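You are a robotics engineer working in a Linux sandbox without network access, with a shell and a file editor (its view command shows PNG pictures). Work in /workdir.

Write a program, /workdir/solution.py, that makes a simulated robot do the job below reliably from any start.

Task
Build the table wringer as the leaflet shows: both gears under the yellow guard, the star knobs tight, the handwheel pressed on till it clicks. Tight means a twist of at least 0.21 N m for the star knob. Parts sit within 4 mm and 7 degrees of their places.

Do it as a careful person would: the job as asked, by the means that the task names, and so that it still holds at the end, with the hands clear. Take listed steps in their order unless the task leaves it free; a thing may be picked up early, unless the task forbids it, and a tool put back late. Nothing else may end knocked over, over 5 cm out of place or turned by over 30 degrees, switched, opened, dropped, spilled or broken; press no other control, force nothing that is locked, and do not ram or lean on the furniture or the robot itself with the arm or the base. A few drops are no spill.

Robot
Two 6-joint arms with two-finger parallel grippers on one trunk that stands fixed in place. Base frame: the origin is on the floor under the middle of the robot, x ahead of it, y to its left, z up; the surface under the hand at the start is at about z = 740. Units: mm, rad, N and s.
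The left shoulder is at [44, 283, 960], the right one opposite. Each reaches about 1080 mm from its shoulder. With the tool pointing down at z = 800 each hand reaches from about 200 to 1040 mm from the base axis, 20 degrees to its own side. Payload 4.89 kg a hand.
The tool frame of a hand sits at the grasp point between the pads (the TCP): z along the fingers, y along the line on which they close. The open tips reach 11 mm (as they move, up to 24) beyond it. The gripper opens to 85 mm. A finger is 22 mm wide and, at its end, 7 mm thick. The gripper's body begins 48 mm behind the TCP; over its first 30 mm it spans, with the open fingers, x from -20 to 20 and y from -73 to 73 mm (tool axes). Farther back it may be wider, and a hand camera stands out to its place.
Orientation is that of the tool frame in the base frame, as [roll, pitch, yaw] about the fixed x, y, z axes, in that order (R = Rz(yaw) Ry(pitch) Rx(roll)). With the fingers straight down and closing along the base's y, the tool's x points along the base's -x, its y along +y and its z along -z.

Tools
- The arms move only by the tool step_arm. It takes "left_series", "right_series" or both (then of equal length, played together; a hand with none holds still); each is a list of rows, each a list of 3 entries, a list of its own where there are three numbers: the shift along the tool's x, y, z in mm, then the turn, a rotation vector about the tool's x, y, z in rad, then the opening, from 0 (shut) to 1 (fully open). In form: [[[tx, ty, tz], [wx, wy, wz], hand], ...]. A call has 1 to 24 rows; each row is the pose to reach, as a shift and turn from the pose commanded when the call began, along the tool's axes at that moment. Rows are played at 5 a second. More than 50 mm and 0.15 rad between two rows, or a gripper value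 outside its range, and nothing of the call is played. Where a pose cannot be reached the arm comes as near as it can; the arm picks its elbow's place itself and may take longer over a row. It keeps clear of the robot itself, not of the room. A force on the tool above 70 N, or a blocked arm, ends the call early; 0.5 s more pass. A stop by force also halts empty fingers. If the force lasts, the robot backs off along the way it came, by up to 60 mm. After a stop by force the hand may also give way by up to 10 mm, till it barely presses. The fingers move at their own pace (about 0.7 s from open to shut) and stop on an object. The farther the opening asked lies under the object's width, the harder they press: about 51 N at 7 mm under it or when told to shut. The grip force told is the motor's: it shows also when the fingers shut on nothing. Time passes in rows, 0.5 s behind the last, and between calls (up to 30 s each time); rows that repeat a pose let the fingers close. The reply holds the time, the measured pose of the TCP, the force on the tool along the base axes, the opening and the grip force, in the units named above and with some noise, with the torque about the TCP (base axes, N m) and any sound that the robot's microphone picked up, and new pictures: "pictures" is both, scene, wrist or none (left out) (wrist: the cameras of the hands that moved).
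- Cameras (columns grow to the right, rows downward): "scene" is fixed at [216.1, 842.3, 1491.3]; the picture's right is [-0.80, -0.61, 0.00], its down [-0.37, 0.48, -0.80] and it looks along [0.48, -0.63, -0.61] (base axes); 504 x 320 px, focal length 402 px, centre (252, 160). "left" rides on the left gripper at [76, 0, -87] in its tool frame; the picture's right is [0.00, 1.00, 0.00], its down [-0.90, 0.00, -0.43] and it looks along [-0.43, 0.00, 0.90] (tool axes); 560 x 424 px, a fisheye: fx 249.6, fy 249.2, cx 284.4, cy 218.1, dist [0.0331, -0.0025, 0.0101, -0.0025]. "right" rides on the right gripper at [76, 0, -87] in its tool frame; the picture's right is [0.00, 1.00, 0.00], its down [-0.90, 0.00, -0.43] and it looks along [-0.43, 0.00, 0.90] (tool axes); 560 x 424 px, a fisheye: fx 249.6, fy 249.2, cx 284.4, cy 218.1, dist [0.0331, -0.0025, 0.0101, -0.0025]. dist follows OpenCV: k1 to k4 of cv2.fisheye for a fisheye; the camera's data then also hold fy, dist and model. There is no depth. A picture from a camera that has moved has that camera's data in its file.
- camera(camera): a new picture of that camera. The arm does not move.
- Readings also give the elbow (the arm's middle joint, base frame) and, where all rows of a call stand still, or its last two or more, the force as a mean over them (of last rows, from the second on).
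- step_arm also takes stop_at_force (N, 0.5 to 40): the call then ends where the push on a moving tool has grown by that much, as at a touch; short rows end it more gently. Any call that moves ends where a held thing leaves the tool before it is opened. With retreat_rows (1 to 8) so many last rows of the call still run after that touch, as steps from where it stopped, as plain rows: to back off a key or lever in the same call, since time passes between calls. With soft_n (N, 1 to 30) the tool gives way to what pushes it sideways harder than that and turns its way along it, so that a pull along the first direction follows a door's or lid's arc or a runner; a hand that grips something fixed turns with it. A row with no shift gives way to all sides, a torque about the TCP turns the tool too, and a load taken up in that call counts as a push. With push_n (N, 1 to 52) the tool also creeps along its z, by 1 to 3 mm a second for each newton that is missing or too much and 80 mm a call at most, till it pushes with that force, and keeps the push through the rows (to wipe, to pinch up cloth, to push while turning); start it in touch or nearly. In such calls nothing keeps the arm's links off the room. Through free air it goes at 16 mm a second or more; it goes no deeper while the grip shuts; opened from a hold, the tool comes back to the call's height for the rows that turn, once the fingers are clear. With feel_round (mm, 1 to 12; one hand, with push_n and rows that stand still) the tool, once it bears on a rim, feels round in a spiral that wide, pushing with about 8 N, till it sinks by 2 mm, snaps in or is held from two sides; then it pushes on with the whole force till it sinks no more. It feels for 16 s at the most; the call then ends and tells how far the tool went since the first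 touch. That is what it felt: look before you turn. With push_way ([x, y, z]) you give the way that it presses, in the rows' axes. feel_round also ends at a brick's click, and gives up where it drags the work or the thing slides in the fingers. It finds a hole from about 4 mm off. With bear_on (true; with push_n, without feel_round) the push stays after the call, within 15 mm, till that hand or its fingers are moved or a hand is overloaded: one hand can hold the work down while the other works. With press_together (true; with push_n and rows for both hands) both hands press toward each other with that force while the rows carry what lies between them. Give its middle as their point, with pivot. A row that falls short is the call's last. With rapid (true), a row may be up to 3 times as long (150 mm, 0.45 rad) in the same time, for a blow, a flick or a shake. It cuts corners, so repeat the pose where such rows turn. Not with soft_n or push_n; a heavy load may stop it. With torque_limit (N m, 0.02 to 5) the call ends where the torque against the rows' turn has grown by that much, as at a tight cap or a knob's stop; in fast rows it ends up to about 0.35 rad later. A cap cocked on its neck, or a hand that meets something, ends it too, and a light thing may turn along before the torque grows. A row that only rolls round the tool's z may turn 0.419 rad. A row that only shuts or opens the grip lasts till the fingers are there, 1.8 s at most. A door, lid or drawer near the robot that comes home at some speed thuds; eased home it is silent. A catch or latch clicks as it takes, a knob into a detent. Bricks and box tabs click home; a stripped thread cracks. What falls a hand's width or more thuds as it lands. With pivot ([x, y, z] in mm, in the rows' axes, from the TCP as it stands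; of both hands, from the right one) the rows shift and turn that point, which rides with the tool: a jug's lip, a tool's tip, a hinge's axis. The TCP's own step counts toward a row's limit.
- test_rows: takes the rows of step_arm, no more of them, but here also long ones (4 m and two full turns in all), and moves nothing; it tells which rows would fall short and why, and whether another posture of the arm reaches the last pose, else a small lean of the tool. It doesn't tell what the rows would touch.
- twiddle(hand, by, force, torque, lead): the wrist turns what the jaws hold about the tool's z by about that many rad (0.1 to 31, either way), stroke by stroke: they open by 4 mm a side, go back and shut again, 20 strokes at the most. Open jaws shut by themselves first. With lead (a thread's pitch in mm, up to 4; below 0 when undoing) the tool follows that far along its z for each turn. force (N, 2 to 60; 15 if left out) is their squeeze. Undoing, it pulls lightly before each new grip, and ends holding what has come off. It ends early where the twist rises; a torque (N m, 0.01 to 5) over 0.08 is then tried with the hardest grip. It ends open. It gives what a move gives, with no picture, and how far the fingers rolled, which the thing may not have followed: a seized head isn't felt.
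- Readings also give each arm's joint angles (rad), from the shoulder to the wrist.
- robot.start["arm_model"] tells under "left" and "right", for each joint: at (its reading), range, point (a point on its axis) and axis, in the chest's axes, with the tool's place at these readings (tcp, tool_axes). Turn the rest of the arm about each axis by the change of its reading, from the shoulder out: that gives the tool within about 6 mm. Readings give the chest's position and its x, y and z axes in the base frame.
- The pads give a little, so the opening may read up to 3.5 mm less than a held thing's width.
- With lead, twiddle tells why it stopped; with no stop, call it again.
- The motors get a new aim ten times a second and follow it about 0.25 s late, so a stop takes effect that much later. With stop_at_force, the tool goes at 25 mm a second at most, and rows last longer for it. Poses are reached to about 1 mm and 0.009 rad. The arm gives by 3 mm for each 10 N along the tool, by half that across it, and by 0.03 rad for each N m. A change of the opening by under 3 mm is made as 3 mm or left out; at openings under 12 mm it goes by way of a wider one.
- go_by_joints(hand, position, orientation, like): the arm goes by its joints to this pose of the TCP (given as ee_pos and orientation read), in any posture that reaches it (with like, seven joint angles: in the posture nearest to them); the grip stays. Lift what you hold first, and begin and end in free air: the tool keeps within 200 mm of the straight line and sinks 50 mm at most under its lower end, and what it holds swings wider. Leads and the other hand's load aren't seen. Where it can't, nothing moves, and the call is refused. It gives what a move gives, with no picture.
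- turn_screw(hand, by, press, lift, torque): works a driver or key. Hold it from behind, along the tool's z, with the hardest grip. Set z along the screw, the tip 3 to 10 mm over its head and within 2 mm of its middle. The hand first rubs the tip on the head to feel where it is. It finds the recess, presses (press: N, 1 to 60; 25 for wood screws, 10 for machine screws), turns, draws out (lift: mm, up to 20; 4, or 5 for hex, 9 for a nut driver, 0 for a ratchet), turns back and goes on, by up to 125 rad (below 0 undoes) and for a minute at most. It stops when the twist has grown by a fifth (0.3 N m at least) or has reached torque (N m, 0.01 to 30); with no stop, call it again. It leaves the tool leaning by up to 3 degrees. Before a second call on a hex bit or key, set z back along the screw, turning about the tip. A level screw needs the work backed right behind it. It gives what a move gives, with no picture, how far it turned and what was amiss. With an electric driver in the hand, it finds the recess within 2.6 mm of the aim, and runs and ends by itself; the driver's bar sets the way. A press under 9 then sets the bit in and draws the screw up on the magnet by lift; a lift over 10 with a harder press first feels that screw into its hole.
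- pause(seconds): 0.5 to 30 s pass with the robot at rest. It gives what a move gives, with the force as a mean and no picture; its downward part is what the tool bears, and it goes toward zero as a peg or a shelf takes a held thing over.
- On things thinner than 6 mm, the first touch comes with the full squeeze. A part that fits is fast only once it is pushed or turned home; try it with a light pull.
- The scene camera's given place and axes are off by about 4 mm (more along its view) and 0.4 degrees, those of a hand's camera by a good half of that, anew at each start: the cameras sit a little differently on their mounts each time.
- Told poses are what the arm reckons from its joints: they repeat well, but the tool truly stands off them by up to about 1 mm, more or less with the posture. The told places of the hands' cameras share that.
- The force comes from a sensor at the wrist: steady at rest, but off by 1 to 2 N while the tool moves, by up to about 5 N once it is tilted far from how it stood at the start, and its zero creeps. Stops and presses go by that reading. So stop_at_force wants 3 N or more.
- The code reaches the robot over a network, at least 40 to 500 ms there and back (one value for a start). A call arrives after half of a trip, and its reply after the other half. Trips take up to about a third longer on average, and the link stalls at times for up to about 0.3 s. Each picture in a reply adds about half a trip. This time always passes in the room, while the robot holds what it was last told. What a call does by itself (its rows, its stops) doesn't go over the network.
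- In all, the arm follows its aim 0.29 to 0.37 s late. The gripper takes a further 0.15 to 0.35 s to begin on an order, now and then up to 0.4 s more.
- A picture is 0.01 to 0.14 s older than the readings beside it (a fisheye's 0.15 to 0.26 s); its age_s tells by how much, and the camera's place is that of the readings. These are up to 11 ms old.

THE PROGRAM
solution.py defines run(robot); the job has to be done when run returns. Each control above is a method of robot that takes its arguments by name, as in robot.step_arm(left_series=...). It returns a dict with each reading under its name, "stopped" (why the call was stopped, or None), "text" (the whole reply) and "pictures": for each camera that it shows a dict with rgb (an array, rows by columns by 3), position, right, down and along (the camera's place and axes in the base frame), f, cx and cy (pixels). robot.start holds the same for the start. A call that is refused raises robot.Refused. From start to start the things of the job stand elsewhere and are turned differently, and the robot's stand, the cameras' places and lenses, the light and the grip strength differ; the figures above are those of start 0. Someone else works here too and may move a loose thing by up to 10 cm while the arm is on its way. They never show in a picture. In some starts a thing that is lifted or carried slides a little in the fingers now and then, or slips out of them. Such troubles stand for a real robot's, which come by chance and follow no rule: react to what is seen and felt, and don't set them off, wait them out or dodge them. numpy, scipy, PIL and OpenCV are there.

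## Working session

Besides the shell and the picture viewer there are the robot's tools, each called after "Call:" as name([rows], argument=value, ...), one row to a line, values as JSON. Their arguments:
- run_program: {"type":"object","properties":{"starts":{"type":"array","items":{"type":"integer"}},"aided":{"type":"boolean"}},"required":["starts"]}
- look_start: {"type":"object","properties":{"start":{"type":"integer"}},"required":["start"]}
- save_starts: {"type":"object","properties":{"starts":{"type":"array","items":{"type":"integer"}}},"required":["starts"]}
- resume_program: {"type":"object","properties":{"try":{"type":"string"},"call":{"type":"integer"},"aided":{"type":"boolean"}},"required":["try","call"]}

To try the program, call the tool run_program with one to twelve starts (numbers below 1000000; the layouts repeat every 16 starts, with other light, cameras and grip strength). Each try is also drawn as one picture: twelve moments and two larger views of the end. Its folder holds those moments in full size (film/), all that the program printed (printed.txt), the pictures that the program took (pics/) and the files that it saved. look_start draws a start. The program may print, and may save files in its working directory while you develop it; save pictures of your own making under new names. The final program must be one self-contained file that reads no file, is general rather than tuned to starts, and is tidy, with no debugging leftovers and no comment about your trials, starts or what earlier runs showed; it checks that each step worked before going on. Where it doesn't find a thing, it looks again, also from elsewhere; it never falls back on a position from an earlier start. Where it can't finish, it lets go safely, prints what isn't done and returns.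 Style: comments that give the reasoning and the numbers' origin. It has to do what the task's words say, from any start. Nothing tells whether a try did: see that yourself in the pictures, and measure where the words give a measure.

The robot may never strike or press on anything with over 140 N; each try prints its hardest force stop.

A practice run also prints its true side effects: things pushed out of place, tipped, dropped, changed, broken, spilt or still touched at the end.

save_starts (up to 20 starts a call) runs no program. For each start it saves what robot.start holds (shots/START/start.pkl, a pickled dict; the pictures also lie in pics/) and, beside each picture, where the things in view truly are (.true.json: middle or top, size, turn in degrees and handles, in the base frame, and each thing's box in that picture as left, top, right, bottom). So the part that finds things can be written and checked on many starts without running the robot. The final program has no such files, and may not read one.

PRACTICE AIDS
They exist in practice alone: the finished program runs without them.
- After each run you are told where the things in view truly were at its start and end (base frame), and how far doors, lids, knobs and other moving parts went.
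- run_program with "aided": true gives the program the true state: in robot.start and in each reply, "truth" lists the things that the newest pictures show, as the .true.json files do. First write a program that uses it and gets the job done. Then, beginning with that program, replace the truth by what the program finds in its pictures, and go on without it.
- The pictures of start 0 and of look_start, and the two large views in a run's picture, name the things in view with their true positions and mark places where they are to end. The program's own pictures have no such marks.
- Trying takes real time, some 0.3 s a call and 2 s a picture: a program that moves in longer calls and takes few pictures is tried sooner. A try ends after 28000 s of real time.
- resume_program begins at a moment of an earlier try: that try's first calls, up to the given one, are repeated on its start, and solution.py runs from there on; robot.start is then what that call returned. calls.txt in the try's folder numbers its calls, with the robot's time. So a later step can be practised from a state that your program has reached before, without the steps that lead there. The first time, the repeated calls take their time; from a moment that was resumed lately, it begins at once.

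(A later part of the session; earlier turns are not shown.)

```bash
cd /workdir/dev; ls; wc -l src/*; cat build.sh; cat sm.sh; cat sd.sh
```

```text
build.sh
dbg.py
e.py
ed.py
eng.py
ev.py
ev2.py
ex.py
fr.pkl
geo.py
lay.py
lib.py
mm.sh
mock.py
models.py
pf.py
sd.sh
sheet.py
show.py
show2.py
sm.sh
src
src_old
src_v030
src_v032
t.py
t_guard.py
tr.py
trace.txt
views.txt
views_survey13.txt
vw.py
wheels.pkl
x1.py
x2.py
x4.py
xlib.py
   102 src/10_base.py
   218 src/20_shapes.py
    43 src/30_hand.py
   213 src/40_view.py
   158 src/50_arm.py
   188 src/60_parts.py
   231 src/65_search.py
   225 src/70_room.py
   231 src/75_bench.py
   119 src/80_handling.py
   590 src/85_build.py
  2318 total
#!/bin/bash
# usage: build.sh [extra files...]  -> /workdir/solution.py and dev/lib.py
cd /workdir/dev; cat src/*.py > lib.py; cat src/*.py "$@" > ../solution.py; python -m py_compile ../solution.py && wc -l ../solution.py
#!/bin/bash
# short summary of runs: sm.sh 030
for r in /workdir/runs/$1*; do echo == $(basename $r); python - $r <<'PY'
import sys,re
out=[];last=0
for l in open(sys.argv[1]+'/trace.txt'):
    m=re.match(r'  (\d+) t=',l)
    if m: last=int(m[1])
    if l.startswith('JOB'): m=re.match(r'JOB (\d+) (.*) call (\d+) t (\S+)',l); out.append(f'\n J{m[1]} {m[2][:6]} c{m[3]}' if out and out[-1].startswith(' !') else f' J{m[1]} {m[2][:6]} c{m[3]}')
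    elif l.startswith('TROUBLE'): out.append(f' !{last} '+l[8:70].strip())
    elif l.startswith(' TRUTH'):
        v=[float(x) for x in re.search(r'\[(.*)\]',l)[1].split()]; t=int(l.split()[-1])
        d=sum(x*x for x in v)**.5
        if d>2.8 or 4<t<85: out.append(f' <{l[7:].strip()}>')
    elif l.startswith(' SLIDE') and 'False' in l: out.append(' (noslide)')
print(''.join(out))
PY
done
#!/bin/bash
for r in /workdir/runs/$1*; do echo == $(basename $r); grep -E "^JOB|DROP|FREEFIT|SOUGHT|RESULT|TROUBLE|MOVE|LOAD|no move" $r/trace.txt | sed -E 's/ MOVE .* (left|right) cost (\S+) from .* to \[([^,]*), ([^,]*), ([^,]*),.*leans (.*) skew.*/  mv \1 \2 ->\3,\4,\5 \6/; s/(FREEFIT|SOUGHT) [a-z ]*( [0-9]| mid)/\1\2/; s/  +/ /g' | cut -c1-150; done
```

```bash
cd /workdir/dev; cat src/10_base.py src/20_shapes.py
```

```text
"""Builds the table wringer in the order of its leaflet.

Every part has a small solid model.  The hand cameras find a part by its colour
and then fit the model's edges to the picture; the same models keep the arms
clear of things when grips and paths are chosen.  Lengths are mm, angles rad,
poses 4 x 4 matrices in the base frame.
"""
import collections
import functools
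import itertools

import cv2
import numpy as np
from scipy import ndimage
from scipy.spatial import ConvexHull
from scipy.spatial.transform import Rotation

TABLE = 740.0  # height of the table top, from the robot's description
X, Y, Z = np.eye(3)
DEG = np.pi / 180


class Trouble(Exception):
    """A step did not work; it may be tried again."""


# ---------------------------------------------------------------- poses

def shift(*way):
    """A pure shift, given as one vector or as three numbers."""
    pose = np.eye(4)
    pose[:3, 3] = np.ravel(way)
    return pose


def turn(vector):
    """A pure turn, given as a rotation vector."""
    pose = np.eye(4)
    pose[:3, :3] = cv2.Rodrigues(np.array(vector, float))[0]
    return pose


def inv(pose):
    return np.linalg.inv(pose)


def carry(pose, points):
    """Points given in the frame of a pose, in the frame round it."""
    return points @ pose[:3, :3].T + pose[:3, 3]


def carry_balls(poses, balls):
    """Balls (x, y, z, radius) that ride with a pose, or with each of several."""
    middles = balls[:, :3] @ np.swapaxes(poses[..., :3, :3], -1, -2) + poses[..., None, :3, 3]
    return np.concatenate([middles, np.broadcast_to(balls[:, 3:], (*middles.shape[:-1], 1))], -1)


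def twist(pose):
    """A pose as six numbers: its shift and its rotation vector."""
    return np.r_[pose[:3, 3], Rotation.from_matrix(pose[:3, :3]).as_rotvec()]


def untwist(six):
    return shift(six[:3]) @ turn(six[3:])


def about(point, pose):
    """The motion `pose`, with its turn taken about a point."""
    return shift(point) @ pose @ shift(-np.asarray(point))


def on_table(x, y, yaw, height=0.0):
    return shift(x, y, TABLE + height) @ turn(yaw * Z)


def yaw_of(pose):
    return np.arctan2(pose[1, 0], pose[0, 0])


def norm(vectors):
    return np.linalg.norm(vectors, axis=-1)


def unit(vector):
    return np.asarray(vector) / norm(vector)


def tilt(start, end):
    """The least turn that takes one direction into another."""
    axis = np.cross(start, end)
    return turn(np.arctan2(norm(axis), np.dot(start, end)) * (unit(axis) if norm(axis) > 1e-9 else X))


def between(start, end, step=20.0, angle=0.1, count=None):
    """Poses along the straight way from one pose to another, the first left out."""
    way = twist(inv(start) @ end)
    count = count or int(max(1, np.ceil(norm(way[:3]) / step), np.ceil(norm(way[3:]) / angle)))
    return np.array([start @ untwist(way * (i + 1) / count) for i in range(count)])


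DOWN = turn(np.pi * Y)  # the tool pointing down, its camera toward the robot


# ---------------------------------------------------------------- solid models

class Prism:
    """An outline drawn out along an axis.

    A solid one must be convex; it hides what lies behind it and is an obstacle.
    The others only add lines to look for: all edges ("lines") or those of one
    end ("low", "high"), as for the mouth of a hole.
    """

    colour = None  # unless it differs from the rest of its part

    def __init__(self, outline, low, high, axis="z", role="solid"):
        outline = np.array(outline, float)
        after = np.roll(outline, -1, 0)
        if np.sum(outline[:, 0] * after[:, 1] - outline[:, 1] * after[:, 0]) < 0:
            outline = outline[::-1]
        n = len(outline)
        corners = np.vstack([np.c_[outline, np.full(n, end)] for end in (low, high)])
        sides = np.roll(outline, -1, 0) - outline
        normals = np.c_[sides[:, 1], -sides[:, 0], np.zeros(n)] / norm(sides)[:, None]
        self.offsets = np.r_[np.sum(normals * corners[:n], 1), -low, high]
        order = [0, 1, 2] if axis == "z" else [2, 0, 1]
        self.corners = corners[:, order]
        self.normals = np.vstack([normals, -Z, Z])[:, order]
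        self.role = role
        self.edges = []  # two corners and the two faces that meet there
        for i in range(n):
            j = (i + 1) % n
            if role == "low":
                self.edges.append((i, j, n, n))
            elif role == "high":
                self.edges.append((n + i, n + j, n + 1, n + 1))
            else:
                self.edges += [(i, j, i, n), (n + i, n + j, i, n + 1), (j, n + j, i, j)]


def box(xs, ys, zs):
    return Prism([(xs[0], ys[0]), (xs[1], ys[0]), (xs[1], ys[1]), (xs[0], ys[1])], *zs)


def span(half, middle=0.0):
    return middle - half, middle + half


def rod(radius, ends, at=(0, 0), axis="z", role="solid"):
    n = 16 if radius < 7 else 32
    angles = np.arange(n) * 2 * np.pi / n
    return Prism(np.c_[np.cos(angles), np.sin(angles)] * radius + at, *ends, axis, role)


class Shape:
    """A set of prisms, with points along the edges that a camera can see."""

    def __init__(self, prisms, step=2.0):
        self.solids = [p for p in prisms if p.role == "solid"]
        self.corners = np.vstack([p.corners for p in prisms])
        self.boxes = np.array([(p.corners.min(0), p.corners.max(0)) for p in self.solids])
        self.low, self.high = self.boxes[:, 0].min(0), self.boxes[:, 1].max(0)
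        self.middle, self.size = (self.low + self.high) / 2, self.high - self.low
        rows = []
        for prism in prisms:
            for i, j, a, b in prism.edges:
                way = prism.corners[j] - prism.corners[i]
                count = max(1, round(norm(way) / step))
                rows += [(prism.corners[i] + way * (k + 0.5) / count, way / norm(way),
                          prism.normals[a], prism.normals[b],
                          [prism.role != "solid"] * 3) for k in range(count)]
        points, along, first, second, drawn = np.array(rows, float).transpose(1, 0, 2)
        crease = (np.sum(first * second, 1) < 0.85) | np.all(first == second, 1)
        # Where prisms join, an edge lies buried (solid all round it) or in a flat face (half).
        across = np.cross(along, first)
        solid = sum(self.holds(points + 0.3 * (np.cos(a) * first + np.sin(a) * across)).astype(int)
                    for a in (np.arange(8) + 0.5) * np.pi / 4)
        real = (drawn[:, 0] > 0) | ((solid < 8) & ~(crease & (solid == 4)))
        self.points, self.along, self.first, self.second, self.crease = (
            a[real] for a in (points, along, first, second, crease))

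    def underside(self, pose):
        """The height of its lowest point."""
        return carry(pose, self.corners)[:, 2].min()

    def holds(self, points):
        return np.any([np.all(points @ p.normals.T < p.offsets, 1) for p in self.solids], 0)

    def hides(self, points, eye):
        """Which of the sight lines from the eye to the points pass through a solid."""
        hidden = np.zeros(len(points), bool)
        for prism in self.solids:
            inner = prism.offsets - 0.15  # so that a solid does not hide its own surface
            a, b = points @ prism.normals.T - inner, prism.normals @ eye - inner
            cut = a / np.where(a == b, 1e-9, a - b)
            enters = np.where((a > 0) & (b <= 0), cut, 0).max(1)
            leaves = np.where((a <= 0) & (b > 0), cut, 1).min(1)
            hidden |= ~np.any((a > 0) & (b > 0), 1) & (enters < leaves)
        return hidden

    def outline(self, eye):
        """Indices of the edge points seen from the eye: creases and the rims of round faces."""
        sight = eye - self.points
        a, b = np.sum(sight * self.first, 1) > 0, np.sum(sight * self.second, 1) > 0
        seen = np.flatnonzero(np.where(self.crease, a | b, a != b))
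        return seen[~self.hides(self.points[seen], eye)]

    def balls(self):
        """Balls (x, y, z, radius) that together cover the shape's bounding box."""
        counts = np.ceil(self.size / 20).astype(int)
        cell = self.size / counts
        middles = self.low + (np.array(list(np.ndindex(*counts))) + 0.5) * cell
        return np.c_[middles, np.full(len(middles), norm(cell) / 2)]


# The sizes below were measured on the parts by fitting such models to close pictures.
# The frame's origin is on the table midway between the posts; +x is the handwheel's end.
BOTH = (-1, 1)
POST_X, POST_WIDTH, POST_TOP = 115.0, 13.6, 150.0
STUD_Y, STUD_TOP = 21.4, 175.0
LEG_X, LEG_Y, LEG_TOP = 80.0, 63.0, 74.0
BASE_TOP, SILL = 14.0, 36.0


def frame_shape():
    prisms = [box((-164.5, 134.5), span(79.3), (0, BASE_TOP)),
              box((-157.5, -154.1), span(31.3), (BASE_TOP, 45.4))]  # the pocket's end wall
    for s in BOTH:
        x = s * POST_X
        prisms += [box(span(POST_WIDTH / 2, x), span(13.2), (BASE_TOP, SILL)),
                   box((-154.1, -122.3), span(1.7, s * 29.6), (BASE_TOP, 45.4))]
        for t in BOTH:
            threaded = s != t
            prisms += [box(span(POST_WIDTH / 2, x), span(7.8, t * 21), (BASE_TOP, POST_TOP - 0.5)),
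                       rod(3, (POST_TOP - 0.5, STUD_TOP if threaded else 165.5), (x, t * STUD_Y)),
                       Prism([(t * 28.8, BASE_TOP), (t * 54.7, BASE_TOP), (t * 28.8, 59)],
                             *span(3.9, x), "x"),  # gusset
                       rod(6.4, (BASE_TOP, LEG_TOP), (s * LEG_X, t * LEG_Y)),
                       rod(2.45, (LEG_TOP, 85), (s * LEG_X, t * LEG_Y))]
    return Shape(prisms)


def bronze_shape():
    prisms = [box(span(8), span(12.3), (0, 12)), box(span(7), span(12.3), (12, 16))]
    for s in BOTH:
        prisms += [box(span(2, s * 10), span(17.7), (0, 12)),
                   Prism([(s * 12.3, 16), (s * 6, 16), (s * 12.3, 20)], *span(7), "x")]
    return Shape(prisms, 1.0)


def black_shape():
    prisms = [box(span(8), span(12.4), (6, 19)), rod(3.9, (19, 28.5))]
    for s in BOTH:
        prisms += [box(span(2, s * 10), span(17.7), (8, 19)),
                   Prism([(s * 12.4, 6), (s * 6, 6), (s * 12.4, 0)], *span(7), "x")]
    return Shape(prisms, 1.0)


def spring_shape():
    """The round wire takes the corners off its outline; an unseen core gives the true length."""
    core = rod(0.5, (0, 19.6))
    core.edges = []
    return Shape([core, rod(8.2, (0.8, 18.8))] + [rod(4.4, (0.8, 18.8), role=end) for end in ("low", "high")], 1.0)


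def knob_shape():
    """Six lobes over a boss."""
    angles = np.arange(48) * np.pi / 24
    radii = 15.3 + 1.6 * np.cos(6 * angles)
    core = rod(13.5, (6.5, 18.6))
    core.edges = []
    return Shape([Prism(np.c_[np.cos(angles), np.sin(angles)] * radii[:, None], 6.5, 18.7, role="lines"),
                  core, rod(7.5, (0, 6.5)), rod(3.2, (0, 18.7), role="high")], 1.0)


def roller_shape(shaft):
    """Along x, about its axis: body, collars, journals, neck, the wheel's shaft, and the gear."""
    steps = [(18, span(100)), (14.3, span(107.3)), (12.4, span(122)), (4.5, (-133.5, -122))]
    steps += [(7.5, (122, 133)), (4.3, (133, 150))] * shaft
    gear = rod(17.4, (-145, -133.5), axis="x")
    gear.colour = "bronze"
    return Shape([rod(radius, ends, axis="x") for radius, ends in steps] + [gear])


def guard_shape():
    """Open below and toward +x."""
    return Shape([box((-12, -10), span(26), (0, 87)), box(span(12), span(26), (87, 89))]
                 + [box((-10, 12), span(1, s * 25), (0, 87)) for s in BOTH])


def pan_shape():
    return Shape([box(span(95), span(28), (0, 1.5))]
                 + [box(span(95), span(0.75, s * 27.25), (1.5, 16)) for s in BOTH]
                 + [box(span(0.75, s * 94.25), span(26.5), (1.5, 16)) for s in BOTH])


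def plate_shape(length, width, height, holes):
    return Shape([box(span(length / 2), span(width / 2), (0, height))]
                 + [rod(3.5, (0, height), at, role=end) for at in holes for end in ("low", "high")])


def wheel_shape():
    """About its axis x; the hub stands out toward -x, the handle toward +x."""
    disc, handle = rod(44, span(6.6), axis="x"), rod(6.5, (6.6, 41), (36, -2), axis="x")
    disc.edges, handle.colour = [], "black"
    return Shape([rod(44.4, span(6.7), axis="x", role="lines"), disc,
                  rod(35, span(6.7), axis="x", role="low"),
                  rod(35, span(6.7), axis="x", role="high"),
                  rod(12.5, (-14.9, 6.4), axis="x"),
                  rod(5.8, (-14.9, 6.4), axis="x", role="low"), handle])


# The stands: two ribbed rails under the rollers, two battens under the boards, a grooved block.
ROLLER_REST = Shape([box(span(9.5, s * 69), span(55.7), (0, 13.5)) for s in BOTH]
                    + [box(span(59.5), span(11.5), (0, 4))])
BOARD_REST = Shape([box(span(7, s * 62), span(80), (0, 12)) for s in BOTH]
                   + [box(span(55), span(6), (0, 8))])
WHEEL_REST = Shape([box(span(28), span(50), (0, 24))])
```

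```bash
cd /workdir/dev; cat src/30_hand.py src/40_view.py src/50_arm.py
```

```text
# ---------------------------------------------------------------- the hand's own shape

FULL_OPENING = 85.0
CAMERA_AT = np.array([76.0, 0.0, -87.0])  # in the tool frame, from the robot's description


def tip_reach(opening):
    """How far the tips stand beyond the TCP: the pads swing on 57 mm links (11 to 24 mm)."""
    return np.sqrt(57.15 ** 2 - (opening / 2 - 5.1) ** 2) - 32.4


def finger_links(opening):
    """The links of the +y finger: both ends (y, z), half thickness and half width along x.

    Measured in pictures that one hand took of the other.
    """
    y, z = opening / 2, tip_reach(opening)
    openings = [0, 24, 60, 85]
    outer = (np.interp(opening, openings, [55, 60, 63, 65]),
             np.interp(opening, openings, [-63, -71, -80, -87]))
    return [((y + 6.3, z - 6.3), (y + 6.3, z - 38), 6.3, 11),
            ((y + 7.5, z - 45), (13, -78), 7, 19.5),
            ((y + 7.5, z - 45), (y + 25, z - 50), 7, 14),
            ((y + 25, z - 50), outer, 7.5, 14),
            (outer, (33, -85), 8, 8)]


@functools.lru_cache(None)
def hand_balls(opening):
    """Balls (x, y, z, radius) in the tool frame that cover fingers, body and camera."""
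    balls = []
    for a, b, radius, width in finger_links(opening):
        count = int(norm(np.subtract(a, b)) / 13) + 2
        for (y, z), s, t in itertools.product(np.linspace(a, b, count), BOTH, BOTH):
            balls.append((s * (width - radius), t * y, z, radius))
    for s, t in itertools.product(BOTH, BOTH):
        balls += [(s * 9, t * 11, -59, 11), (s * 7, t * 28, -84, 14),  # palm
                  (s * 16, t * 16, -116, 17), (-45, s * 6, -101 + t * 9, 13)]  # body, clamp
    balls += [(80, s * 6, -101, 20) for s in BOTH] + [(52, 0, -118, 13)]  # camera on its arm
    balls += [(0, 0, z, 41) for z in range(-140, -280, -27)]
    return np.unique(np.array(balls, float), axis=0)


# ---------------------------------------------------------------- pictures

# Ranges of hue (degrees), saturation and brightness, as the parts look beside the grey table.
COLOURS = {"green": ((95, 180), (0.15, 1), (0, 1.3)),
           "blue": ((195, 230), (0.4, 1), (0.2, 3)),
           "red": ((-20, 18), (0.4, 1), (0.1, 3)),
           "bronze": ((20, 55), (0.45, 1), (0.2, 3)),
           "yellow": ((39, 60), (0.55, 1), (0.45, 3)),
           "wood": ((20, 45), (0.33, 0.72), (0.55, 3)),
           "cream": ((20, 100), (0.045, 0.25), (0.95, 3)),
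           "black": ((-60, 300), (0, 1), (0, 0.65))}


class View:
    """One picture of a hand's fisheye camera, with what is needed to measure in it."""

    def __init__(self, picture, arm):
        self.arm, self.rgb = arm, np.asarray(picture["rgb"])
        self.told = np.eye(4)
        u, _, v = np.linalg.svd(np.array([picture[k] for k in ("right", "down", "along")]).T)
        self.told[:3, :3], self.told[:3, 3] = u @ v, picture["position"]
        self.tool, self.opening = arm.pose, arm.opening
        self.focal = np.array([picture["f"], picture["fy"]])
        self.centre = np.array([picture["cx"], picture["cy"]])
        self.bend = np.r_[np.array(picture["dist"])[::-1], 1]
        self.smooth = cv2.GaussianBlur(self.rgb.astype(np.float32), (0, 0), 0.7)

    @property
    def pose(self):
        return self.told @ self.arm.mount

    @property
    def eye(self):
        return self.pose[:3, 3]

    def pixels(self, points):
        seen = carry(inv(self.pose), points)
        off = norm(seen[..., :2]) + 1e-9
        angle = np.minimum(np.arctan2(off, seen[..., 2]), 1.5)  # the lens ends well before
        bent = angle * np.polyval(self.bend, angle ** 2)
        return self.centre + self.focal * seen[..., :2] * (bent / off)[..., None]

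    def clear(self):
        """Mask of the pixels that show the room: inside the lens circle and off the fingers."""
        mask = np.zeros(self.rgb.shape[:2], np.uint8)
        cv2.circle(mask, tuple(self.centre.astype(int).tolist()), int(self.focal[0] * 1.1), 1, -1)
        mask[:4] = mask[-4:] = mask[:, :4] = mask[:, -4:] = 0
        palm = ((0, -60), (0, -90), 14, 20)
        for (a, b, radius, width), s in itertools.product(
                finger_links(self.opening) + [palm, ((15, -62), (30, -90), 13, 20)], BOTH):
            ends = np.linspace(a, b, 4)
            for pair in zip(ends, ends[1:]):
                corners = np.array([(i * width, s * (y + j * radius), z + k * radius)
                                    for y, z in pair for i in BOTH for j in BOTH for k in BOTH])
                hull = cv2.convexHull(self.pixels(carry(self.tool, corners)).astype(np.int32))
                cv2.fillConvexPoly(mask, hull, 0)
        return cv2.erode(mask, np.ones((5, 5), np.uint8)).astype(np.float32)

    def shows(self, points):
        return sample(self.clear, self.pixels(points)) > 0.99

    def tones(self):
        """Hue, saturation and brightness of each pixel, taking the table round it as white."""
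        def terms(pixels):  # lamps and lens shade the table smoothly
            u, v = np.moveaxis((pixels - self.centre) / self.focal, -1, 0)
            return np.stack([np.ones_like(u), u, v, u * u, u * v, v * v], -1)
        ground = ground_grid(TABLE, 15.0)[7:-7, 12:-12].reshape(-1, 3)
        pixels = self.pixels(ground[self.shows(ground)])
        logs = np.log(sample(self.smooth, pixels) + 1)
        white = np.median(logs, 0)
        for share in (60, 70, 70):  # most of what lies there is bare table
            miss = norm(logs - white)
            bare = miss <= np.percentile(miss, share)
            factors = np.linalg.lstsq(terms(pixels[bare]), logs[bare], rcond=None)[0]
            white = terms(pixels) @ factors
        everywhere = np.indices(self.rgb.shape[1::-1]).T
        white = np.exp(np.clip(terms(everywhere) @ factors, white.min(0), white.max(0)))
        tones = cv2.cvtColor((self.smooth / white).astype(np.float32), cv2.COLOR_RGB2HSV)
        tones[..., 0] = (tones[..., 0] + 60) % 360 - 60  # so that red is one range
        return tones

    def coloured(self, colour):
        """Mask of the pixels of a colour.  Steel mirrors the table; its rims show as thin lines."""
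        if colour == "steel":
            bright, patch = np.log(self.tones[..., 2] + 0.05), np.ones((5, 5), np.uint8)
            lines = (cv2.morphologyEx(bright, cv2.MORPH_CLOSE, patch)
                     - cv2.morphologyEx(bright, cv2.MORPH_OPEN, patch))
            return (cv2.blur(lines, (3, 3)) > 0.07) & (self.tones[..., 1] < 0.25)
        low, high = np.array(COLOURS[colour]).T
        return np.all((self.tones >= low) & (self.tones <= high), 2)

    def covered(self, things, margin=2, colour=None):
        """Mask of the pixels that things take up, or their solids of one colour, with a margin."""
        mask = np.zeros(self.rgb.shape[:2], np.uint8)
        for thing in things:
            for prism in thing.shape.solids:
                if colour not in (None, prism.colour or thing.colour):
                    continue
                corners = carry(thing.pose, prism.corners)
                # The lens bends long edges, so points along them go into the hull too.
                points = [np.linspace(corners, np.roll(corners, k, 0), 5) for k in (1, len(corners) // 2)]
                hull = cv2.convexHull(self.pixels(np.reshape(points, (-1, 3))).round().astype(np.int32))
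                cv2.fillConvexPoly(mask, hull, 1)
        return cv2.dilate(mask, np.ones((2 * margin + 1,) * 2, np.uint8)) > 0

    def edges_near(self, pixels, normals, reach):
        """Offset along each normal of the likeliest edge within reach, and its contrast."""
        steps = np.arange(-reach - 1, reach + 1.01, 0.5)
        lines = pixels[:, None] + steps[None, :, None] * normals[:, None]
        aside = (normals[:, ::-1] * [1, -1])[:, None]
        colours = sum(sample(self.smooth, lines + k * aside, cv2.INTER_CUBIC) for k in (-1, 0, 1))
        change = (colours[:, 2:] - colours[:, :-2]) / 3
        grey = change.mean(2, keepdims=True)
        # A change of hue counts more than one of brightness, which shadows make too.
        contrast = np.sqrt(grey[..., 0] ** 2 + 3 * np.sum((change - grey) ** 2, 2))
        before, at, after = contrast[:, :-2], contrast[:, 1:-1], contrast[:, 2:]
        steps = steps[2:-2]
        merit = (np.sqrt(np.minimum(at, 40)) * np.exp(-0.85 * (steps / reach) ** 2)
                 * ((at >= after) & (at > before)))
        best = np.arange(len(pixels)), merit.argmax(1)
        before, at, after = before[best], at[best], after[best]
        fine = np.clip((before - after) / np.minimum(before - 2 * at + after, -1e-6), -1, 1)
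        return steps[best[1]] + fine / 4, at * (merit[best] > 0)


def ground_grid(height, step):
    """Points on a level plane over the part of the table that the arms can reach."""
    x, y = np.meshgrid(np.arange(540, 1160, step), np.arange(-780, 780, step), indexing="ij")
    return np.dstack([x, y, np.full(x.shape, height)])


def sample(image, pixels, how=cv2.INTER_LINEAR):
    """The image's values at an array of pixel places; zero outside it."""
    if not pixels.size:
        return np.zeros(pixels.shape[:-1] + image.shape[2:], np.float32)
    places = pixels.reshape(len(pixels), -1, 2).astype(np.float32)
    return cv2.remap(image, places, None, how).reshape(pixels.shape[:-1] + image.shape[2:])


def visible_edges(shape, pose, view, screens):
    """Indices of a shape's edge points that a view shows; screens are things that may hide them."""
    seen = shape.outline(carry(inv(pose), view.eye))
    points = carry(pose, shape.points[seen])
    keep = view.shows(points) & (points[:, 2] > TABLE + 0.5)  # shadows blur a foot's edge
    for thing in screens:
        back = inv(thing.pose)
        keep[keep] = ~thing.shape.hides(carry(back, points[keep]), carry(back, view.eye))
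    return seen[keep]


def edge_offsets(shape, pose, view, seen, reach):
    """For edge points: place, pixels to the picture's edge, weight, and pixels per mm of shift."""
    points = carry(pose, shape.points[seen])
    pixels = view.pixels(points)
    slopes = (view.pixels(points[:, None] + 0.1 * np.eye(3)) - pixels[:, None]) / 0.1
    along = np.einsum("ni,nij->nj", shape.along[seen] @ pose[:3, :3].T, slopes)
    length = norm(along) + 1e-9
    normals = along[:, ::-1] * [1, -1] / length[:, None]
    offsets, contrast = view.edges_near(pixels, normals, reach)
    # Faint edges count less, and so do points that crowd into the same pixel.
    share = np.minimum(1, length)
    return (points, offsets, share, np.clip((contrast - 2) / 15, 0, 1),
            np.einsum("nij,nj->ni", slopes, normals))


def fit(shape, pose, views, doubt, reaches=(6, 4, 2.5, 1.5), screens=(), axes=None, mount=False):
    """Moves a shape till its edges lie on those of the pictures.

    `doubt` is how far off the pose may be: three shifts and three turns, along and about
    `axes` (else the base's axes through the shape).  With `mount`, the place of the
    camera on the hand is fitted too.  Gives the pose and the share of edges found.
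    """
    if axes is None:
        axes = shift(carry(pose, shape.middle))
    mount_doubt = [2.5] * 3 + [0.005] * 3  # from the robot's description
    scale = np.r_[doubt, mount_doubt] if mount else np.array(doubt, float)
    moved, found = np.zeros(len(scale)), 0.0
    if mount:
        moved[6:] = twist(views[0].arm.mount) / scale[6:]
    start = inv(axes) @ pose
    for number, reach in enumerate(reaches):
        if number % 2 == 0:
            seen = [visible_edges(shape, pose, view, screens) for view in views]
        rows = []
        for view, indices in zip(views, seen):
            if len(indices) < 5:
                continue
            points, offsets, share, weight, pull = edge_offsets(shape, pose, view, indices, reach)
            columns = []
            for frame, sign in [(axes, 1), (view.pose, -1)][:1 + mount]:
                local = sign * pull @ frame[:3, :3]
                columns += [local, np.cross(carry(inv(frame), points), local)]
            rows.append(np.column_stack([offsets, share, weight] + columns))
        if not rows:
            return pose, 0.0
        rows = np.vstack(rows)
        offsets, share, weight, slopes = rows[:, 0], rows[:, 1], rows[:, 2], rows[:, 3:] * scale
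        step = np.zeros(len(scale))
        for _ in range(8):  # least squares, with less and less say for edges that do not fit
            miss = offsets - slopes @ step
            weighted = slopes.T * (0.5 * share * weight / (1 + (4 * miss / reach) ** 2))
            step = np.linalg.solve(weighted @ slopes + np.eye(len(scale)),
                                   weighted @ offsets - moved)
        moved += step
        pose = axes @ untwist(moved[:6] * scale[:6]) @ start
        if mount:
            views[0].arm.mount = untwist(moved[6:] * scale[6:])
        found = np.average(np.sqrt(weight) * (np.abs(miss) < 1), weights=share + 1e-9)
    return pose, found


# ---------------------------------------------------------------- one arm

class Arm:
    """Readings, kinematics and plain moves of one arm."""

    def __init__(self, robot, side):
        self.robot, self.side = robot, side
        self.mount = np.eye(4)  # correction to the camera's told place
        self.load, self.in_hand = None, None  # the part held, and its pose in the tool frame
        self.asked = FULL_OPENING  # the opening that goes with every row
        self.clicks = 0  # how many were heard during this arm's moves
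        self.read(robot.start)
        model = robot.start["arm_model"][side]
        points, axes = np.array(model["point"]), np.array(model["axis"])
        self.ranges = np.delete(model["range"], 2, 0)  # the third joint is a fixed one
        self.foot = robot.start["chest position"] + points[0] @ robot.start["chest axes"]
        self.sense = np.sign(axes[0, 2])  # the two arms mirror each other
        flat = points - np.outer(points @ axes[1], axes[1])
        self.upper, self.fore = norm(flat[3] - flat[1]), norm(flat[4] - flat[3])
        self.wrist = (points[6] - points[5]) @ axes[5] * -self.sense
        self.hand = (model["tcp"] - points[5]) @ np.array(model["tool_axes"][2])
        self.aside = (points[6] - points[0]) @ axes[1]

    def read(self, reply):
        self.stopped = reply.get("stopped")
        self.clicks += any(sound in str(reply.get("heard")) for sound in ("snap", "click"))
        self.pose = shift(reply[self.side + "_ee_pos"])
        self.pose[:3, :3] = Rotation.from_euler("xyz", reply[self.side + "_orientation"]).as_matrix()
        self.force = np.array(reply[self.side + "_contact_force"])
        self.moment = np.array(reply[self.side + "_moment"])
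        self.opening = float(np.clip(reply[self.side + "_opening"], 0, FULL_OPENING))
        self.squeeze = reply[self.side + "_gripper_force"]
        if self.load:
            self.load.pose = self.pose @ self.in_hand

    # The shoulder turns an upright plane in which upper arm, forearm and the first wrist
    # link move; the hand stands off that plane by `aside`.  So the joints have a closed form.

    def joints(self, poses, checked=True):
        """Joint angles for tool poses, elbow up; if `checked`, NaN where the arm cannot take a pose."""
        across, along = poses[..., :3, 0], poses[..., :3, 2]
        centre = poses[..., :3, 3] - self.hand * along - self.foot
        with np.errstate(invalid="ignore"):
            heading = (np.arctan2(centre[..., 1], centre[..., 0])
                       - np.arcsin(self.aside / norm(centre[..., :2])))
            ahead, left = plane_axes(heading)
            pitch = np.arctan2(-np.sum(along * ahead, -1), -along[..., 2])
            link = ahead * np.cos(pitch)[..., None] - Z * np.sin(pitch)[..., None]
            end = centre - self.wrist * link
            out, up = np.sum(end * ahead, -1), end[..., 2]
            bend = (out ** 2 + up ** 2 - self.upper ** 2 - self.fore ** 2) / (2 * self.upper * self.fore)
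            elbow = np.arccos(bend if checked else np.clip(bend, -1, 1))
            lift = np.arctan2(out, up) - np.arctan2(self.fore * np.sin(elbow),
                                                    self.upper + self.fore * np.cos(elbow))
            lean = np.arcsin(np.sum(along * left, -1))
            roll = np.arctan2(np.sum(across * np.cross(link, along), -1), -np.sum(across * link, -1))
            joints = np.stack([self.sense * heading, lift, elbow, lift + elbow - pitch,
                               np.pi / 2 - self.sense * lean, self.sense * roll], -1)
            # A lean of 90 degrees lines up two wrist joints, where the arm cannot steer.
            good = (np.all((joints > self.ranges[:, 0] + 0.05) & (joints < self.ranges[:, 1] - 0.05), -1)
                    & (np.abs(lean) < 76 * DEG))
        return np.where(good[..., None], joints, np.nan) if checked else joints

    def skeleton(self, joints):
        """Tool poses for rows of joint angles, and balls that cover the forearm and wrist."""
        q = joints.T[..., None]
        ahead, left = plane_axes(self.sense * joints[:, 0])
        pitch, lean, roll = q[1] + q[2] - q[3], self.sense * (np.pi / 2 - q[4]), self.sense * q[5]
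        elbow = self.foot + self.upper * (np.sin(q[1]) * ahead + np.cos(q[1]) * Z)
        end = elbow + self.fore * (np.sin(q[1] + q[2]) * ahead + np.cos(q[1] + q[2]) * Z)
        link = ahead * np.cos(pitch) - Z * np.sin(pitch)
        along = (-Z * np.cos(pitch) - ahead * np.sin(pitch)) * np.cos(lean) + left * np.sin(lean)
        across = -link * np.cos(roll) + np.cross(link, along) * np.sin(roll)
        corner = end + self.aside * left
        centre = corner + self.wrist * link
        poses = np.tile(np.eye(4), (len(joints), 1, 1))
        poses[:, :3] = np.stack([across, np.cross(along, across), along,
                                 centre + self.hand * along], -1)
        outward = -np.sign(self.aside) * left
        middles = np.concatenate([np.linspace(elbow, end, 10), np.linspace(end + 22 * outward, corner, 5),
                                  np.linspace(corner - 22 * link, centre, 4)]).transpose(1, 0, 2)
        return poses, np.dstack([middles, np.full(middles.shape[:2], 46.0)])  # the links' radius

    def balls(self, joints, opening, loaded=False):
        """Balls over arm and hand, and over what it holds if `loaded`, for rows of joint angles."""
        poses, links = self.skeleton(joints)
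        riders = hand_balls(round(opening))
        if loaded and self.load:
            riders = np.vstack([riders, carry_balls(self.in_hand, self.load.shape.balls)])
        return np.concatenate([carry_balls(poses, riders), links], 1)

    def strain(self, poses):
        """How awkward poses are for the arm: 0 is easy, 1 poor, infinity out of reach."""
        joints = self.joints(poses)
        elbow, lean, roll = joints[..., 2], joints[..., 4] - np.pi / 2, joints[..., 5]
        strain = (np.maximum(0, (0.7 - elbow) / 0.4) ** 2  # a straight elbow leaves no room to adjust
                  + np.maximum(0, np.abs(lean) / 0.5 - 1) ** 2 / 2 + (roll / np.pi) ** 4)
        return np.where((elbow > 0.25) & (np.abs(roll) < 2.95), strain, np.inf)

    def behind(self, tool):
        """From where the empty hand comes to a grip: 65 mm back along its fingers, if in reach."""
        for distance in (65, 50, 35):
            pose = tool @ shift(-Z * distance)
            if self.joints(pose)[2] > 0.3:
                break
        return pose

    def rows(self, poses, origin=None):
        """Rows for step_arm.  Counting them from the measured pose makes up for the arm's sag."""
        back = inv(self.pose if origin is None else origin)
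        return [[six[:3].tolist(), six[3:].tolist(), self.asked / FULL_OPENING]
                for six in (twist(back @ pose) for pose in poses)]

    def play(self, poses, **options):
        """Runs through poses, a row each; says whether the last was reached."""
        return play_together([self], [poses], **options)

    def line(self, pose, step=20.0, **options):
        return self.play(between(self.pose, pose, step), **options)

    def push(self, way, force, rows=5, **options):
        """Presses along a direction in the room, following whatever gives."""
        self.play([self.pose] * rows, push_n=force, push_way=(way @ self.pose[:3, :3]).tolist(), **options)

    def grip(self, opening):
        self.asked = float(np.clip(opening, 0, FULL_OPENING))
        self.play([self.pose])

    def holds(self):
        """Whether something keeps the fingers from the opening asked."""
        return self.opening > self.asked + 2.5 and self.squeeze > 10

    def look(self):
        return View(self.robot.camera(camera=self.side)["pictures"][self.side], self)


def play_together(arms, ways, origin=None, **options):
    """Runs arms through equally many poses each; says whether the last was reached."""
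    for first in range(0, len(ways[0]), 20):  # 20 rows stay under a half turn
        series = {arm.side + "_series": arm.rows(way[first:first + 20], origin) for arm, way in zip(arms, ways)}
        reply = arms[0].robot.step_arm(**series, **options)
        for arm in arms:
            arm.read(reply)
            if arm.load and not arm.holds():  # the grip may only have faltered
                arm.read(arm.robot.pause(seconds=1))
            if arm.load and not arm.holds():
                raise Trouble(f"the {arm.load.kind.name} slipped out of the hand")
        if reply["stopped"] or any("out of reach" in key for key in reply):
            return False
    return True


def plane_axes(heading):
    """The level directions along and to the left of a heading."""
    cos, sin, zero = np.cos(heading), np.sin(heading), np.zeros_like(heading)
    return np.stack([cos, sin, zero], -1), np.stack([-sin, cos, zero], -1)
```

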